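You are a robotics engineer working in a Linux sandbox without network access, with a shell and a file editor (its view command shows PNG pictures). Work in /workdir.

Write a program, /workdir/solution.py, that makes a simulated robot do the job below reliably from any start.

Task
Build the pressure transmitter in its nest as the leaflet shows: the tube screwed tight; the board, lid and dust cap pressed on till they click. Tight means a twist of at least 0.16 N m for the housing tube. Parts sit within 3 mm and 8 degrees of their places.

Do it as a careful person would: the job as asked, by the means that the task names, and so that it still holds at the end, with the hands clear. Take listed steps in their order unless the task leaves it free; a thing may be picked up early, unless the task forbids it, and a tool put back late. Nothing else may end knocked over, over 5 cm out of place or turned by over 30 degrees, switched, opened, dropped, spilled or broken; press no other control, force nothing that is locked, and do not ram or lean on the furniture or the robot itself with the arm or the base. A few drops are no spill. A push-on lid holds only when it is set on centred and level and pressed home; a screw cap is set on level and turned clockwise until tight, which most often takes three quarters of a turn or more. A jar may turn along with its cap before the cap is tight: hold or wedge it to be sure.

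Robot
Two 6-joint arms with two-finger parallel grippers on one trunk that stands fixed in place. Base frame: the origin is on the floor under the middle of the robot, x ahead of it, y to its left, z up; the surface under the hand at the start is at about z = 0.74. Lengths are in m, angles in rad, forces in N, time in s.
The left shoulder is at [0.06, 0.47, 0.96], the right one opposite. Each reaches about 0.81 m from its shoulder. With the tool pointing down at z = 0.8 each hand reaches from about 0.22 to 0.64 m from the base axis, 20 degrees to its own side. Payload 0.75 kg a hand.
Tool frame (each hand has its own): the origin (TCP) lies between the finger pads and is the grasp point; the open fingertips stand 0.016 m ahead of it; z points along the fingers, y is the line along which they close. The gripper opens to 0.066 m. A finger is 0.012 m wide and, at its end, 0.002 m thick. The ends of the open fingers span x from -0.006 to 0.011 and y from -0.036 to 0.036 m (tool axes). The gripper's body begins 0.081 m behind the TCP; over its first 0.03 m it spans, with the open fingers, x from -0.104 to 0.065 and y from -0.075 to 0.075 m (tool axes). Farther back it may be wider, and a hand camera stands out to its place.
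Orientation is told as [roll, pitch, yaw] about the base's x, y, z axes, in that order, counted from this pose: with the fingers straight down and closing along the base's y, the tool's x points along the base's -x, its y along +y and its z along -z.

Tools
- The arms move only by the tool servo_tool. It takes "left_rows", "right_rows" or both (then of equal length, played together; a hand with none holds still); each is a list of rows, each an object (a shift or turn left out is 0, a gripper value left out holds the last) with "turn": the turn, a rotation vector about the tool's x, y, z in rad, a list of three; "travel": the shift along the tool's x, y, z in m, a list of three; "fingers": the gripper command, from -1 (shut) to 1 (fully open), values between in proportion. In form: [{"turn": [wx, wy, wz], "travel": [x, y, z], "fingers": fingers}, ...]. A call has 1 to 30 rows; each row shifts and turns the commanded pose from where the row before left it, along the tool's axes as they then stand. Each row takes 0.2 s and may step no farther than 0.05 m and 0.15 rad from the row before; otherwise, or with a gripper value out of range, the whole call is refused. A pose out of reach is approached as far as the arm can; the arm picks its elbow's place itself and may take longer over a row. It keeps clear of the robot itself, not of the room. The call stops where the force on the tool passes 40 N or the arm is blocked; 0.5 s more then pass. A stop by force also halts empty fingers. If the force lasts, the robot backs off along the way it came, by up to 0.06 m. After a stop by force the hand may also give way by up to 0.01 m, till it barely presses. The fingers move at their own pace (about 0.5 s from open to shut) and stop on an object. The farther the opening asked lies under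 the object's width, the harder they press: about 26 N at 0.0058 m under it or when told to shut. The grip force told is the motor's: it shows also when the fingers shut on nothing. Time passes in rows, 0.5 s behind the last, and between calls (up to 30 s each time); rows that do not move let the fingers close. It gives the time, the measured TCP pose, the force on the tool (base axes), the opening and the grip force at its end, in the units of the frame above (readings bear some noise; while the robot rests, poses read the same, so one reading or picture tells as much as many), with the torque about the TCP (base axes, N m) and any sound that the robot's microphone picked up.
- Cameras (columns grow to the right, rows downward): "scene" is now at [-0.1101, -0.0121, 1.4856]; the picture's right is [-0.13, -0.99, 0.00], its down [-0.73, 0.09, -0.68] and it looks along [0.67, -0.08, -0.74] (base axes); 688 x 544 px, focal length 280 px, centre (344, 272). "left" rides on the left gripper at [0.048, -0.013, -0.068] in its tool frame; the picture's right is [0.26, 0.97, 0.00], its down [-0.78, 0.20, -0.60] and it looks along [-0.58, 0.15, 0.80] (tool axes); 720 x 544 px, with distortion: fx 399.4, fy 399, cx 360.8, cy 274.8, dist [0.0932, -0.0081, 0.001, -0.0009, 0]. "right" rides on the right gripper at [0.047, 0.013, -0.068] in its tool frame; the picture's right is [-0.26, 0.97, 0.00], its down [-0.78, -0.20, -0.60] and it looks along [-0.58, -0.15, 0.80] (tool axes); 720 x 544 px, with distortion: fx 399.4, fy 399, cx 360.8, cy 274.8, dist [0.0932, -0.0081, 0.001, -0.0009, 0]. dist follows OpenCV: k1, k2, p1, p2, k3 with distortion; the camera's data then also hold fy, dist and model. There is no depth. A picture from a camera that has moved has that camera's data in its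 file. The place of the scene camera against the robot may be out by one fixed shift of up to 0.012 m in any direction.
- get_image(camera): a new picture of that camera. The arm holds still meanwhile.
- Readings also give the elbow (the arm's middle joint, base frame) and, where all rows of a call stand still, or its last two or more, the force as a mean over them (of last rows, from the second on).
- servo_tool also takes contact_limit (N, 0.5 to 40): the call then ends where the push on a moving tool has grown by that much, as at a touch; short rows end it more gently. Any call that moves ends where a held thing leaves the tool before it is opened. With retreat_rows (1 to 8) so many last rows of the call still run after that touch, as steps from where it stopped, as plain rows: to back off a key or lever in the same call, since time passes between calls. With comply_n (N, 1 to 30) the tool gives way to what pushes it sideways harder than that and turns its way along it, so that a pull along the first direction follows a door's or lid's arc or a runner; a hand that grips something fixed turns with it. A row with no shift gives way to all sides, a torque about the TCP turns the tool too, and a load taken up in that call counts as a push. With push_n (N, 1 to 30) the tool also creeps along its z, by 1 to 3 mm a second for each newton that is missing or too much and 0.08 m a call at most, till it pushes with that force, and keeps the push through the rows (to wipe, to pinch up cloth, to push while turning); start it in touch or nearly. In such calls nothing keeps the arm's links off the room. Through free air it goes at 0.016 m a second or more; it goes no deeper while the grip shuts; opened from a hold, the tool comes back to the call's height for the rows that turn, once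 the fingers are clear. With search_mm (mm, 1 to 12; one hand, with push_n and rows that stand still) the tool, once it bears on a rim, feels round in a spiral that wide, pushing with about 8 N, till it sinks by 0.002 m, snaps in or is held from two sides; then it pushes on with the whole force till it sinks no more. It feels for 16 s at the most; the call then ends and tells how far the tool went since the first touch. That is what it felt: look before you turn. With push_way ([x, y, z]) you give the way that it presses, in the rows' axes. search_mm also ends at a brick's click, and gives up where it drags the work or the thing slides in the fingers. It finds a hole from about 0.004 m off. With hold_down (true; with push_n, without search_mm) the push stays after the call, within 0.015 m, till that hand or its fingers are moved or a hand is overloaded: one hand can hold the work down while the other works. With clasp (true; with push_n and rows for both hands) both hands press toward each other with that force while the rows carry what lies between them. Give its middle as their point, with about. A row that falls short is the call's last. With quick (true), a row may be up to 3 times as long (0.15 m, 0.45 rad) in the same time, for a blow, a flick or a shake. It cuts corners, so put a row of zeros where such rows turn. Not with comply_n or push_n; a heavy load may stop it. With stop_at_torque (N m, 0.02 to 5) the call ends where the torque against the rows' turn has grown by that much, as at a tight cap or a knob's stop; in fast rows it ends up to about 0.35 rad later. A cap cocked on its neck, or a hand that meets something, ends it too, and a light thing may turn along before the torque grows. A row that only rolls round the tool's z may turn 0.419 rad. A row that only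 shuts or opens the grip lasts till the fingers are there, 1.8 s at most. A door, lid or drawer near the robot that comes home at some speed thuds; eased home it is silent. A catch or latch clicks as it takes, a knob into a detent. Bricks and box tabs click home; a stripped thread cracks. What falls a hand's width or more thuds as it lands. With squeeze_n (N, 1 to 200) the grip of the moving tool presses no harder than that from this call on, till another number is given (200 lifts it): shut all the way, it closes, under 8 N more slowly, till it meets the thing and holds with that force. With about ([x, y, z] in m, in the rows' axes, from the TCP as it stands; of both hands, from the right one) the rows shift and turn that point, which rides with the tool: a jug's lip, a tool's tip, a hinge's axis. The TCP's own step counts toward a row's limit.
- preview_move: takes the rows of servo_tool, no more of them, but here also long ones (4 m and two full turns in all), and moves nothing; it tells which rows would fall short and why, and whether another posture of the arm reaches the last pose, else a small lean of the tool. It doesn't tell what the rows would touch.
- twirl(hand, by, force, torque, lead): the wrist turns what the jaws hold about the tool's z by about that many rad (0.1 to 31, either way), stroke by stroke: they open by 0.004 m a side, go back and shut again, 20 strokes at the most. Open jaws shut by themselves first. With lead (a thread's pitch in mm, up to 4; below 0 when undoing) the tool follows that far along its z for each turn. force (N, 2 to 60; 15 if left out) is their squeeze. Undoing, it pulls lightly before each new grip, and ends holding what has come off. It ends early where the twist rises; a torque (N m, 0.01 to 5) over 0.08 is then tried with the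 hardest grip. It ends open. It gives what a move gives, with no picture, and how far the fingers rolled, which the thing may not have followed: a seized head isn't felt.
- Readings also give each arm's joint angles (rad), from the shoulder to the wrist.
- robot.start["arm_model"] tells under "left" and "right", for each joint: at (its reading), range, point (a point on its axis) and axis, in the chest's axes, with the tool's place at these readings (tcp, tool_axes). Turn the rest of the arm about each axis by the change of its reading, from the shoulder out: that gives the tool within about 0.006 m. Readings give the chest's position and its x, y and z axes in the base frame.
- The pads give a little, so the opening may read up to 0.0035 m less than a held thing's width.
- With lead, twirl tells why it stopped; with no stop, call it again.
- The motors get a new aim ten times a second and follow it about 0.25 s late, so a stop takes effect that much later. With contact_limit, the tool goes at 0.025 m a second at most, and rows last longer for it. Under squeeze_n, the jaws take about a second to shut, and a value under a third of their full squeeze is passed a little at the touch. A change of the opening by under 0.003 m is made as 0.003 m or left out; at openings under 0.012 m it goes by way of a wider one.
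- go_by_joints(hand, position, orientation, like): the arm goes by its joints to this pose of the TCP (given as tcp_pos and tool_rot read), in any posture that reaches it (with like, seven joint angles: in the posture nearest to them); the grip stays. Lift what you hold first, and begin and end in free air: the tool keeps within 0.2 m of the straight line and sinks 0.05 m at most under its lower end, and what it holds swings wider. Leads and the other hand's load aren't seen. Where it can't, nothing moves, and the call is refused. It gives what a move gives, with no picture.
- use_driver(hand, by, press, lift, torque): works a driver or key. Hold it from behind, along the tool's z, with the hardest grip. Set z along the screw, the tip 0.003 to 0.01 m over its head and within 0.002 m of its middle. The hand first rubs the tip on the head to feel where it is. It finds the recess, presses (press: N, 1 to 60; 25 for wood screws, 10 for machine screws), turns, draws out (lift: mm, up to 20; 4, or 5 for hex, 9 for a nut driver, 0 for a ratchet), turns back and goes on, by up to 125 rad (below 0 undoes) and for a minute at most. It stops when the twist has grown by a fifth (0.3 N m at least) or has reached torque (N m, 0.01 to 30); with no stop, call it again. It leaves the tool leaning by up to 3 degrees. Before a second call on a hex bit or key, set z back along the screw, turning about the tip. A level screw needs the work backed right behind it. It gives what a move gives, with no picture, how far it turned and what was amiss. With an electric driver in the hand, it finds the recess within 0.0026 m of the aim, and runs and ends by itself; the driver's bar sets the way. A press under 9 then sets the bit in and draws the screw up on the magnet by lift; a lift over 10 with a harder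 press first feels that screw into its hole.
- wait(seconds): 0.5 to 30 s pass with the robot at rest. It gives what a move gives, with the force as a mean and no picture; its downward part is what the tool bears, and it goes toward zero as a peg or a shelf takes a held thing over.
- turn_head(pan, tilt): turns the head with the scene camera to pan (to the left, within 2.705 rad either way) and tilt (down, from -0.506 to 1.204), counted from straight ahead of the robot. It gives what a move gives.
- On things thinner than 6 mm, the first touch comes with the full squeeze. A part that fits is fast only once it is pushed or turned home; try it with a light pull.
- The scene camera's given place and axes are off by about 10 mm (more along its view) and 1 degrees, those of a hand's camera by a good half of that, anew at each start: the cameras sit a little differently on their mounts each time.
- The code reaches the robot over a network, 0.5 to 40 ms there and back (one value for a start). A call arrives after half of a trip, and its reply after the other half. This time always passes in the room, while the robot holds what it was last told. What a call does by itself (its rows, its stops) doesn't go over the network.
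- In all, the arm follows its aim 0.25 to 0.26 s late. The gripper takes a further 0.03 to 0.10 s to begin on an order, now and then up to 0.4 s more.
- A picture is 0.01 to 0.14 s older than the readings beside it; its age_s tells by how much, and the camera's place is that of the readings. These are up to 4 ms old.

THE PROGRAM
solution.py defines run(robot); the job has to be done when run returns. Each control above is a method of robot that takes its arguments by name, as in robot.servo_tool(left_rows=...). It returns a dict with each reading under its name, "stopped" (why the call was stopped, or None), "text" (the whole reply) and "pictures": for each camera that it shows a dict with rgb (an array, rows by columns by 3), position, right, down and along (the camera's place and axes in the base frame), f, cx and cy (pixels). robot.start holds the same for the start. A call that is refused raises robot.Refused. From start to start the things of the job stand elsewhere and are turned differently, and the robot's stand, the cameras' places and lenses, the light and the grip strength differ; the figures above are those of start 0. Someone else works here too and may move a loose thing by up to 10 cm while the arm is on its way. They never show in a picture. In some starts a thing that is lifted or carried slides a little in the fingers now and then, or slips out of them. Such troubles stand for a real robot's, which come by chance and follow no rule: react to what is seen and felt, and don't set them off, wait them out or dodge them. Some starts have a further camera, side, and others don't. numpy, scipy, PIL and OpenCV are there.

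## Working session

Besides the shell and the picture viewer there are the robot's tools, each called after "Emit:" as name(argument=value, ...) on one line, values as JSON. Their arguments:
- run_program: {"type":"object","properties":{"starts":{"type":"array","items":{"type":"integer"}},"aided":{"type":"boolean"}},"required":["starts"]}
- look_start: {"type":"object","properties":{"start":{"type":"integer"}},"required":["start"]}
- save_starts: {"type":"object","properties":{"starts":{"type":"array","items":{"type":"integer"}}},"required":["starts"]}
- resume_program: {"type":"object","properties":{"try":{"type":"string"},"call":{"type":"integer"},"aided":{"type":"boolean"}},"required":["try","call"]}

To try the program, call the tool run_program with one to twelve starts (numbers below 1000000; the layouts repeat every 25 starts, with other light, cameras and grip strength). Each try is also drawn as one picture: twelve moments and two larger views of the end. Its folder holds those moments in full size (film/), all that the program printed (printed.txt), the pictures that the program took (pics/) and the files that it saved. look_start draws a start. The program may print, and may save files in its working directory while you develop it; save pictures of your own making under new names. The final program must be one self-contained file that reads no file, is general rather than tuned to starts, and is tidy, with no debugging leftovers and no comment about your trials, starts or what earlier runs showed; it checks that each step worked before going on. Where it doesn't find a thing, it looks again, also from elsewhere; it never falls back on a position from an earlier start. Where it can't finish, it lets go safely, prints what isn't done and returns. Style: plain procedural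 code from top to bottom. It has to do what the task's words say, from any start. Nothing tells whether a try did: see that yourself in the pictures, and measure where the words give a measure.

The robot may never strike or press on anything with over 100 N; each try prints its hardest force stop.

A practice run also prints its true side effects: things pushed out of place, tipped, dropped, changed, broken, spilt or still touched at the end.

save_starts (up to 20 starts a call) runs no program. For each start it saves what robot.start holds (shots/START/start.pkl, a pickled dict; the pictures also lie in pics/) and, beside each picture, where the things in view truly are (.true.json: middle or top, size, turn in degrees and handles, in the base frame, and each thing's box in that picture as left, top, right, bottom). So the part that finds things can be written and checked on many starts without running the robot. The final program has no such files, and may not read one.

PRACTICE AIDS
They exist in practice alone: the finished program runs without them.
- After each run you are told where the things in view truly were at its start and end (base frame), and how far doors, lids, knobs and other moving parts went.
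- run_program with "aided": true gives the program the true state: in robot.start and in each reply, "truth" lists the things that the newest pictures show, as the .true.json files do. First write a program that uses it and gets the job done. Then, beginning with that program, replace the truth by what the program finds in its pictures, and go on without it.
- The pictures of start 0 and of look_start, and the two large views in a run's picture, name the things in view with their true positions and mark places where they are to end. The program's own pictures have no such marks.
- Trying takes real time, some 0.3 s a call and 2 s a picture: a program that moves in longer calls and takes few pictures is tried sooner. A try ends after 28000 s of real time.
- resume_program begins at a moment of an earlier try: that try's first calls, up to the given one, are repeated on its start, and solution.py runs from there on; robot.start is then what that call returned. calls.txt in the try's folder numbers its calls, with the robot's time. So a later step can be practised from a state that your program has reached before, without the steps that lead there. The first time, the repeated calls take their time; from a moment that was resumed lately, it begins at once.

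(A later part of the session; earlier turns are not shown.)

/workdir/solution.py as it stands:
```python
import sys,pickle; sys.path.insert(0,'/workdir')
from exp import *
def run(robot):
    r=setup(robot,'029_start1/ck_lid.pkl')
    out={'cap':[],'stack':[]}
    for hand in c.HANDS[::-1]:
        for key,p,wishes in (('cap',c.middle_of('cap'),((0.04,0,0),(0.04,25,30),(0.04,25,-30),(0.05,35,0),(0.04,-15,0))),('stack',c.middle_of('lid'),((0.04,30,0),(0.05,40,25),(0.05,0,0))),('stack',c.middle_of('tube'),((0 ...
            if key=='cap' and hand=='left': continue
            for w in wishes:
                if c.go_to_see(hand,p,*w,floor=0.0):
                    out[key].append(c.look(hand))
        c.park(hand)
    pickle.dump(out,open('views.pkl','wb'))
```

View /workdir/start0/pics/000_scene.png

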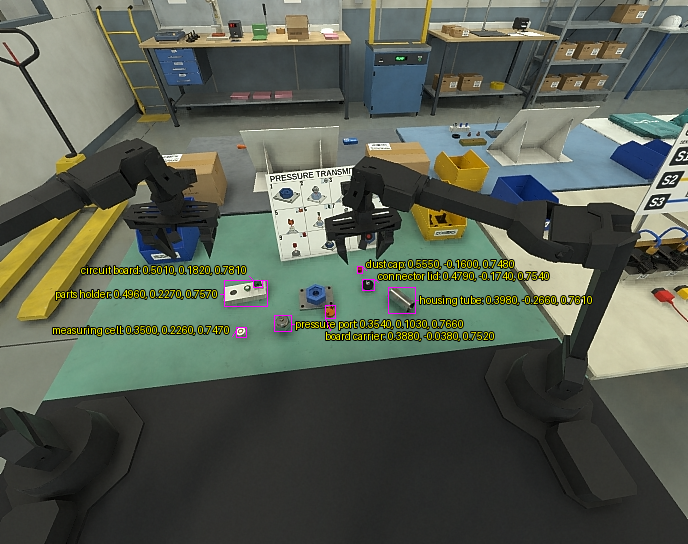

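```bash
cd /workdir && cat runs/025_start1/solution.py; echo; cat runs/027_start1/solution.py; tail -22 runs/027_start1/log.txt | grep -v inch | cut -c1-200; cat runs/028_start1/solution.py; grep -v 'set_fingers' runs/025_start1/log.txt | cut -c1-200 | tail -70
```

```text
import sys; sys.path.insert(0,'/workdir')
from exp import *
def run(robot):
    r=setup(robot,'022_start1/ck_board.pkl')
    name='tube';P=c.PARTS[name]
    cost,hand,grip,goal=c.plan_move(name,state.things[name],c.seats_of(name))
    if not c.pick(hand,name,grip): H.log('pick failed');return
    H.tv(c,r,[name])
    assert c.travel(hand,shift(z=P.entry+0.012)@goal@inverse(state.held[hand][1])); c.watch(hand,goal[:3,3]+[0,0,0.06])
    H.tv(c,r,[name])
    assert c.line_up(hand,c.seat_of,P.entry+0.003)
    H.checkpoint(c,'over')
    c.lower(hand,c.tool_for(hand,c.seat_of(name)),state.held[hand][1][:3,3],P.press)
    c.gauge(hand); H.log('rel to base',rel(name,c.held_pose(hand)));H.tv(c,r,[name,P.base])
    H.checkpoint(c,'on')

import sys; sys.path.insert(0,'/workdir')
from exp import *
def run(robot):
    r=setup(robot,'026_start1/ck_tight.pkl')
    hand,poses=c.plan_strokes()
    for k in range(12):
        H.checkpoint(c,f's{k}')
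        c.settle(hand,poses[0],c.PINCH,1.5*MM)
        c.set_fingers(hand,0)
        qs=[c.motor_joints(hand,p) for p in poses]
        for i in range(1,len(qs),6):
            goals=qs[i:i+6];last=qs[i-1]
            aims=[c.aim_for(hand,g,g-l)+c.give(hand,g,-3*c.UP) for l,g in zip([last]+goals,goals)]
            ok=c.play(hand,aims+aims[-1:],stop_at_torque=0.25)
            m=c.miss_of(hand,poses[min(i+5,len(qs)-1)],c.PINCH)*1000
            H.log(r.n,k,i,'twist %.2f'%c.twist(hand),state.reply[hand+'_torque'],m.round(1),state.reply[hand+'_wrist_force'],c.opening(hand),state.reply['stopped'])
            if abs(c.twist(hand))>0.3 or not ok: break
        H.tv(c,r,['tube','port'])
        if abs(c.twist(hand))>0.3 or not ok: break
        c.set_fingers(hand,0.052)
        c.follow(hand,qs[::-1][::3]+qs[:1])
    H.checkpoint(c,'tight')
576 set_fingers left True 0.0000 -> 0.0390 32.9N
577 5 1 twist 0.03 [0.28, 0.12, 0.08] [ 2.7 -2.  -1.9 -9.1 -1.7 -2.6] [9.5, -13.7, 5.7] 0.039 None
578 5 7 twist -0.03 [-0.06, -0.36, 0.05] [ 0.5 -0.8 -1.1 -9.2  0.9  4.6] [-8.7, 8.3, 7.0] 0.039 None
579 5 13 twist -0.03 [-0.13, -0.43, 0.09] [ 0.4 -0.4 -1.2 -7.3  7.7 12.1] [-9.0, 8.5, 6.1] 0.039 None
TRUTH pressure port [0.45, 0.0, 0.777] -92.0 1 [0.751, 0.804]
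TRUTH housing tube [0.45, 0.001, 0.826] 5.0 1 [0.785, 0.866]
581 set_fingers left True 0.0520 -> 0.0521 0.1N
590 settle left True [ 0.12 -1.85  0.31 -2.5  -2.56  1.58]
591 set_fingers left True 0.0000 -> 0.0390 33.4N
592 6 1 twist 0.01 [0.2, 0.01, 0.05] [ 2.9 -2.6 -0.5 -6.1 -7.7 -2.7] [10.6, -16.1, 4.3] 0.039 None
593 6 7 twist 0.04 [-0.07, -0.03, 0.04] [ 0.9 -2.5  0.1 -5.  -4.5 -8.3] [-6.4, 6.9, 7.0] 0.039 None
594 6 13 twist 0.01 [0.13, 0.1, -0.02] [   0.7   -2.1    0.1   -7.9   -2.2 -128.6] [1.7, -1.1, 0.7] 0.039 stopped in row 6 (left hand): the torque grew by the amount asked; the commanded pose is now t
TRUTH pressure port [0.45, 0.0, 0.777] -92.0 1 [0.751, 0.804]
TRUTH housing tube [0.45, 0.001, 0.826] -76.0 1 [0.785, 0.866]
import sys; sys.path.insert(0,'/workdir')
from exp import *
def run(robot):
    r=setup(robot,'027_start1/ck_tight.pkl')
    hand='left';T=c.tool_pose(hand);p=c.apply(T,c.PINCH);q=c.read_joints(hand)
    J=c.jacobian(hand,q,p)
    dq=np.linalg.solve(J,[0,0,0,0,0,-1.0])
    for tq in np.arange(0,1.6,0.1):
        aim=c.aim_for(hand,q,np.zeros(6))+J[3:].T@(-tq*c.UP)/c.STIFFNESS
        ok=c.play(hand,[aim]*4)
        H.log(r.n,'%.1f'%tq,'twist %.2f'%c.twist(hand),state.reply[hand+'_torque'],(c.miss_of(hand,T,c.PINCH)*1000).round(1),state.reply[hand+'_wrist_force'],c.opening(hand),state.reply['stopped'])
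        if not ok: break
    H.tv(c,r,['tube','port'])
352 travel right True 
354 travel left True 
354 watch right True 
TRUTH housing tube [0.452, 0.002, 0.912] -73.0 1 [0.872, 0.953]
356 inch right True [-0.8 -0.7 -8.6 -0.4  2.4  3.8] z866.6 push 0 F[1.6, 0.7, 1.0] w38.6 clicks 0
357 inch right True [ 0.1  0.4 -2.   2.8  3.3  0.2] z859.9 push 0 F[1.6, 0.5, 1.4] w38.6 clicks 0
358 inch right True [ 0.5 -1.1 -0.9 -2.8 -0.6  3.5] z858.9 push 0 F[-4.3, -3.4, 0.0] w38.6 clicks 0
359 inch right True [-1.3  1.  -0.9 -3.2  1.9  2.1] z858.8 push 0 F[1.9, 0.8, -3.1] w38.6 clicks 0
360 inch right True [ 0.2 -1.3 -0.3 -0.8  8.1 -1.7] z858.2 push 0 F[0.7, 1.2, -3.2] w38.6 clicks 0
361 inch right True [ 1.7  0.4 -0.3  2.4 -1.  -4.7] z858.2 push 0 F[-3.6, -2.7, -2.9] w38.6 clicks 0
362 inch right True [ 1.6  0.2 -0.6  2.1 -1.6 -4. ] z858.5 push 0 F[-4.8, -3.6, -3.4] w38.6 clicks 0
363 inch right True [ 0.5  0.3 -0.6  2.7  1.3 -1. ] z858.6 push 0 F[-6.2, -3.9, 0.2] w38.6 clicks 0
363 settle right True [ 0.53  0.31 -0.63  2.75  1.27 -1.  ]
365 gauge right True rel [-0.86  0.78 74.19 -5.6   1.1  -0.01] intool [4.81 0.37 3.29] axis [-740.75   -0.46 -671.78]
366 inch right True [ 0.1 -0.1 -1.4 -0.7  0.4 -4.1] z859.3 push 0 F[-12.7, -8.4, -1.2] w38.6 clicks 0
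367 inch right True [-0.3 -0.8 -0.7 -4.1  2.2 -4.7] z858.6 push 0 F[-3.7, -2.4, 0.9] w38.6 clicks 0
368 inch right True [ 0.2 -0.6 -0.4 -2.7 -2.8 -1. ] z858.2 push 0 F[8.7, 6.5, -1.3] w38.6 clicks 0
368 settle right True [ 0.17 -0.55 -0.38 -2.74 -2.82 -1.04]
370 gauge right True rel [ 0.46  0.12 74.48  2.49 -2.41 -0.  ] intool [4.8  0.47 3.21] axis [-741.42   -0.98 -671.04]
370 line_up right True 
371 inch right True [ 0.3 -0.4 -1.9 -1.7 -0.2 -2. ] z858.4 push 0 F[0.1, -0.5, 0.8] w38.6 clicks 0
372 inch right True [-0.1  1.4  3.2  7.6  3.9 -7.4] z853.4 push 2 F[-5.9, -2.4, -0.7] w38.6 clicks 0
373 inch right True [-0.4 -1.3 -1.7 -6.1  0.8 -2.5] z853.3 push 0 F[1.6, 2.4, 1.0] w38.6 clicks 0
374 inch right True [ 0.8  1.7  0.3 10.3 -4.9 -3.1] z851.3 push 2 F[-1.5, -0.6, -2.0] w38.6 clicks 0
375 inch right True [ 0.6  0.   1.2 -3.2  0.6  0.3] z848.3 push 0 F[7.0, 4.9, -2.4] w38.6 clicks 0
376 inch right True [-0.4 -0.8 -0.2 -5.5 -1.2 10.2] z846.7 push 0 F[-8.1, -5.4, -0.9] w38.6 clicks 0
377 inch right True [-0.5 -0.5 -0.6 -6.   4.2  1.9] z845.5 push 0 F[-2.1, -1.3, 0.5] w38.6 clicks 0
378 inch right True [-0.2 -0.3 -0.1 -4.3  3.   0.9] z843.8 push 0 F[-5.3, -4.3, -0.4] w38.6 clicks 0
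379 inch right True [-0.3 -0.4 -1.5 -4.6  3.7 -0.2] z843.4 push 0 F[-3.1, -2.7, 0.3] w38.6 clicks 0
380 inch right True [ 0.1  0.5  1.4 -0.5  5.9 -6.3] z840.3 push 2 F[-0.9, -1.0, 1.9] w38.6 clicks 0
381 inch right True [-0.1 -0.9 -1.6 -7.   5.1 -4.4] z840.0 push 0 F[-2.6, -1.2, 1.6] w38.6 clicks 0
382 inch right True [ 0.8  1.6  2.7  3.5  2.5 -3.2] z835.5 push 2 F[-6.4, -5.2, 0.0] w38.6 clicks 0
383 inch right True [-0.  -0.9 -1.1 -6.8 -2.8  7.3] z834.7 push 0 F[-2.3, -3.0, 0.7] w38.6 clicks 0
384 inch right True [ 0.2 -0.8 -0.4 -6.7 -1.8  3.1] z833.3 push 0 F[-0.9, 0.1, 1.8] w38.6 clicks 0
385 inch right True [ 0.1 -0.7 -1.5 -7.7  2.4 -1. ] z833.0 push 0 F[1.2, 0.7, 0.5] w38.6 clicks 0
386 inch right True [-0.3  0.8  1.8 -0.3  5.9 -4.7] z829.4 push 2 F[-1.5, -1.5, 0.9] w38.6 clicks 0
387 inch right True [ 0.7 -0.4  0.5 -3.8 -3.  -0.3] z827.1 push 0 F[-8.5, -6.3, 0.9] w38.6 clicks 0
388 inch right True [-0.7 -0.8 -1.7 -5.9  1.1  3.7] z827.0 push 0 F[-1.3, -1.2, 1.0] w38.6 clicks 0
389 inch right True [-0.2  1.3  1.4  2.5  2.5  0.2] z823.8 push 2 F[-0.2, 0.7, 1.1] w38.6 clicks 0
390 inch right True [ -0.6  -1.7  -2.9 -12.6   2.8   2.4] z825.0 push 0 F[-0.2, -2.0, 0.7] w38.6 clicks 0
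391 inch right True [ 0.6  1.6  0.6  3.1 -2.4 -0.4] z822.5 push 2 F[-1.2, 0.0, -3.7] w38.6 clicks 0
392 inch right True [ 0.4 -0.6 -0.8 -7.8  1.5 -4.1] z821.5 push 0 F[-5.6, -5.3, 0.5] w38.6 clicks 0
393 inch right True [-1.4 -1.2 -1.2 -9.5  8.6 -0.9] z820.9 push 0 F[1.5, 2.0, 1.2] w38.6 clicks 0
394 inch right True [ 0.8  1.   3.2  4.  -4.9 -0.1] z815.9 push 2 F[-4.1, -2.9, 0.7] w38.6 clicks 0
395 inch right True [ -1.2  -2.1  -2.4 -11.3   5.5   0.6] z816.5 push 0 F[1.2, 1.0, 2.6] w38.6 clicks 0
396 inch right True [ 0.2  0.7  0.1  0.9  0.4 -3.2] z814.6 push 2 F[6.6, 5.2, -2.9] w38.6 clicks 0
397 inch right True [ 0.  -1.5 -2.1 -8.  -2.2  2.7] z814.9 push 0 F[-1.9, -1.1, 1.4] w38.6 clicks 0
398 inch right True [ 1.2  1.4  0.9  5.4  1.2 -7.4] z812.2 push 2 F[5.4, 4.5, -2.2] w38.6 clicks 0
399 inch right True [-0.7 -1.3 -2.8 -6.5  2.8  4.1] z813.2 push 0 F[1.0, 0.6, 0.7] w38.6 clicks 0
400 inch right True [ 1.1  1.5  3.2  6.9 -1.8 -2.7] z808.2 push 2 F[-3.3, -1.6, 0.3] w38.6 clicks 0
401 inch right True [-0.8 -1.3 -3.2 -8.4  6.6 -0.1] z809.6 push 0 F[0.9, 0.9, 1.4] w38.6 clicks 0
402 inch right True [ 1.   1.3  2.3  4.9 -2.4 -2.3] z805.4 push 2 F[-5.0, -2.9, 0.2] w38.6 clicks 0
403 inch right True [-0.1 -1.5 -1.6 -8.5  3.3 -0.5] z805.2 push 0 F[-3.3, -2.7, 2.1] w38.6 clicks 0
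404 inch right True [-0.3  0.6  0.   4.3 -1.5  7.5] z803.4 push 2 F[1.6, 1.7, -2.3] w38.6 clicks 0
405 inch right True [-0.6 -1.1 -1.5 -5.7  5.4  0.4] z803.1 push 0 F[-5.1, -3.4, 0.5] w38.6 clicks 0
406 inch right True [  1.1   1.6   2.2   7.7   4.2 -10. ] z799.1 push 2 F[-5.8, -5.0, 0.8] w38.6 clicks 0
407 inch right True [-0.5 -1.1 -1.5 -3.5  2.4  3. ] z798.9 push 0 F[0.0, -0.6, 1.9] w38.6 clicks 0
408 inch right True [ 1.3  1.5  3.   8.4 -0.5 -5.1] z794.1 push 2 F[-8.2, -6.4, 1.0] w38.6 clicks 0
409 inch right True [-0.6 -0.8 -1.2 -3.2  6.3 -0.5] z793.5 push 0 F[-3.6, -3.2, 1.5] w38.6 clicks 0
410 inch right True [  1.3   0.8   2.    1.7   8.1 -10.8] z789.7 push 2 F[-4.1, -2.9, 0.2] w38.6 clicks 0
411 inch right True [ 0.9 -0.6 -1.2 -2.8 -1.1  4.2] z789.1 push 0 F[0.5, 0.6, 0.6] w38.6 clicks 0
412 inch right True [ 0.9 -1.2 -1.6 -5.2 -2.1  6. ] z789.0 push 0 F[3.8, 0.6, 3.8] w38.6 clicks 0
413 inch right True [ 0.8 -0.8 -1.8 -0.4  1.2 -7.8] z789.0 push 2 F[-12.2, -8.7, 3.5] w38.6 clicks 0
414 inch right True [ 0.7 -0.7 -1.6 -0.4  1.5 -4.6] z788.8 push 3 F[6.1, 2.8, 7.9] w38.6 clicks 0
415 inch right True [ 0.8 -0.8 -1.9 -1.1  1.2 -3.3] z788.9 push 5 F[-8.1, -6.2, 10.0] w38.6 clicks 0
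415 lower right 0.00506726947890801 
417 gauge right True rel [ 0.16  1.23  4.54  3.57 17.68 -0.11] intool [5.22 0.75 3.42] axis [-753.7    -5.84 -657.2 ]
rel to base [-0.1   1.13 38.53  0.27 26.1   0.17]
TRUTH pressure port [0.45, 0.0, 0.777] -90.0 0 [0.751, 0.803]
TRUTH housing tube [0.45, 0.0, 0.83] -73.0 0 [0.79, 0.87]
```

```bash
cd /workdir && awk '$1>=657 && $1<=669' runs/029_start1/log.txt | cut -c1-160; echo; grep -B22 -m1 'lower' runs/022_start1/log.txt | cut -c1-160; tail -12 runs/029_start1/log.txt | cut -c1-200; cat runs/029_start1/printed.txt | tail; grep -n -i -m3 -A3 'slip\|left the tool' runs/024_start1/printed.txt | cut -c1-400
```

```text
657 gauge right True rel [ 0.36  0.11  8.35  0.38 -0.86  0.  ] intool [ 4.55  0.36 15.25] axis [-184.01    3.21 -982.92]
657 line_up right True 
658 inch right True [ 0.   1.8  2.2  2.7 -1.6  1.2] z861.4 push 0 F[16.6, 19.3, 1.0] w38.4 clicks 0
659 inch right True [-0.6  0.2  0.5 -3.2  4.4 -3.6] z859.1 push 0 F[1.7, 1.8, 3.8] w38.4 clicks 0
660 inch right True [-0.8  0.4 -0.9 -1.7  3.8 -4.1] z858.2 push 0 F[-9.5, -12.8, 0.8] w38.4 clicks 0
661 inch right True [-1.1  0.5 -1.7 -0.8  5.5 -4.7] z858.1 push 0 F[-5.1, -6.1, 4.8] w38.4 clicks 0
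662 inch right True [-1.4  0.7 -1.6 -2.6  4.2 -3.6] z857.9 push 2 F[5.6, 6.0, 10.8] w38.4 clicks 0
663 inch right True [-1.5  0.7 -1.7 -3.6  5.7 -5.8] z857.9 push 3 F[8.0, 7.6, 15.3] w38.4 clicks 0
664 inch right True [-1.3  0.9 -1.8 -0.1  4.3  3.7] z857.8 push 5 F[8.0, 8.4, 14.6] w38.4 clicks 0
665 inch right True [-0.7  1.6 -1.7  2.9  1.9  2.5] z857.7 push 8 F[6.8, 7.4, 17.9] w38.4 clicks 0
666 inch right True [-0.6  1.6 -1.8 -2.3 -0.4  4. ] z857.7 push 11 F[-8.1, -10.8, 15.0] w38.4 clicks 0
667 inch right True [-0.5  1.8 -1.8  1.4 -0.3  1.7] z857.7 push 15 F[-1.3, -2.6, 18.6] w38.4 clicks 0
668 HEARD  snap
668 inch right True [-0.5  2.3 -0.6 -0.1  4.  -0.8] z856.5 push 19 F[-7.7, -10.3, 19.7] w38.4 clicks 1
668 lower right 0.0034495568806073296 

301 settle left True [ 0.19  0.22 -1.05  1.94 -2.95 -2.19]
303 gauge left True rel [  0.08  -0.2   18.22  -4.54   1.39 -11.03] intool [ 3.59  0.4  15.45] axis [-197.93    1.54 -980.22]
303 line_up left True 
304 inch left True [-0.2 -0.5 -0.8 -1.3  0.2  2.5] z833.3 push 0 F[16.5, -18.6, 0.2] w0.4 clicks 0
305 inch left True [-0.3  0.4  1.4  1.1 -0.   1.8] z830.1 push 0 F[-2.1, 1.6, 2.0] w0.4 clicks 0
306 inch left True [-0.1  0.2  0.5  0.5 -0.7  0.6] z827.8 push 0 F[14.4, -15.7, -2.4] w0.4 clicks 0
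307 inch left True [ 1.2 -1.6  2.4 -6.6 -4.9  0.1] z823.6 push 0 F[-3.1, 4.2, -2.2] w0.4 clicks 0
308 inch left True [ 1.2 -0.5  3.4 -4.2 -7.2 -1.2] z818.4 push 0 F[-10.9, 12.9, 0.7] w0.4 clicks 0
309 inch left True [ 0.7 -0.5 -1.7 -1.2 -2.4 -2.2] z818.3 push 0 F[16.9, -18.7, -0.5] w0.4 clicks 0
310 inch left True [-0.7  1.  -0.9  2.9  0.  -2.9] z817.4 push 2 F[-11.5, 11.9, 5.5] w0.4 clicks 0
311 inch left True [ 0.2  0.  -2.   4.3  1.1 -4.2] z817.6 push 0 F[16.1, -17.8, -0.2] w0.4 clicks 0
312 inch left True [ 0.2  0.3 -0.7  6.3  1.9 -3.3] z816.5 push 2 F[1.2, -2.1, 8.1] w0.4 clicks 0
313 inch left True [-0.5  1.1 -2.   7.7  3.2 -2.9] z816.7 push 0 F[-13.8, 13.7, 1.6] w0.4 clicks 0
314 inch left True [-0.6  1.  -1.6  5.5  5.4 -2.1] z816.5 push 2 F[-6.3, 6.1, 5.4] w0.4 clicks 0
315 inch left True [-0.7  1.1 -1.7  2.1  2.8 -0.1] z816.3 push 3 F[-11.6, 12.0, 7.3] w0.4 clicks 0
316 inch left True [ 0.2  0.1 -1.8  5.2  6.5  2.2] z816.3 push 5 F[14.8, -17.4, 2.7] w0.4 clicks 0
317 inch left True [-0.5  0.6 -1.6 -2.9  4.4  4.2] z816.1 push 8 F[-6.3, 6.6, 12.0] w0.4 clicks 0
318 inch left True [ 0.7  0.  -2.2  0.   6.2  2.7] z816.5 push 11 F[12.6, -15.8, 7.5] w0.4 clicks 0
319 inch left True [-0.3  0.4 -1.1 -2.1  1.5  2.7] z815.9 push 15 F[-10.1, 11.7, 17.6] w0.4 clicks 0
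320 inch left True [ 1.3 -0.1 -2.2 -2.1  2.1  5.2] z816.3 push 19 F[12.8, -15.5, 13.6] w0.4 clicks 0
321 inch left True [ 0.7 -0.  -1.5 -3.8  6.7  5.9] z816.0 push 25 F[-13.7, 12.4, 26.8] w0.4 clicks 0
322 inch left False [ 0.3 -0.  -1.9 -3.6  7.7  6.2] z816.1 push 31 F[-2.2, 1.6, 3.3] w0.4 clicks 0
322 lower left 0.007861991915463329 
687 inch right True [ 1.3  0.8  1.4  5.4 -5.8 -1.6] z769.7 push 0 F[3.0, 1.7, -5.0] w28.3 clicks 1
688 inch right True [ 0.6  0.4  0.7  3.5 -3.6 -1.2] z770.3 push 0 F[2.3, 1.9, -4.5] w28.3 clicks 1
689 inch right True [-1.5  0.4  0.2  1.9  5.7  0.8] z770.9 push 0 F[1.2, 0.5, 0.3] w28.3 clicks 1
690 inch right True [-0.5  0.1  0.4  1.6  0.7  2.4] z770.6 push 0 F[-1.4, 0.0, -0.8] w28.3 clicks 1
690 settle right True [-0.54  0.1   0.42  1.57  0.71  2.39]
692 inch right True [-0.7  0.5 -0.3 -2.8  3.2 -1.5] z753.7 push 0 F[5.7, 4.6, -5.2] w28.3 clicks 1
693 inch right True [-0.1  0.4 -0.5 -2.9  0.1 -0.5] z753.9 push 0 F[-2.0, -1.5, -0.2] w28.3 clicks 1
693 settle right True [-0.12  0.41 -0.54 -2.93  0.14 -0.46]
694 set_fingers right True 0.0000 -> 0.0000 23.1N
695 set_fingers right True 0.0285 -> 0.0291 0.1N
696 pick right False 
pick failed
== checkpoint tube after call 603
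== checkpoint lid after call 678
1:the right arm stopped in row 4 (right hand): the held thing left the tool; the commanded pose is now the measured one
2-== checkpoint over after call 391
3-the right arm stopped in row 13 (right hand): the force on the tool passed its limit at 48 N (the readings are from after the stop); the commanded pose is now the measured one
4-== checkpoint on after call 395
```

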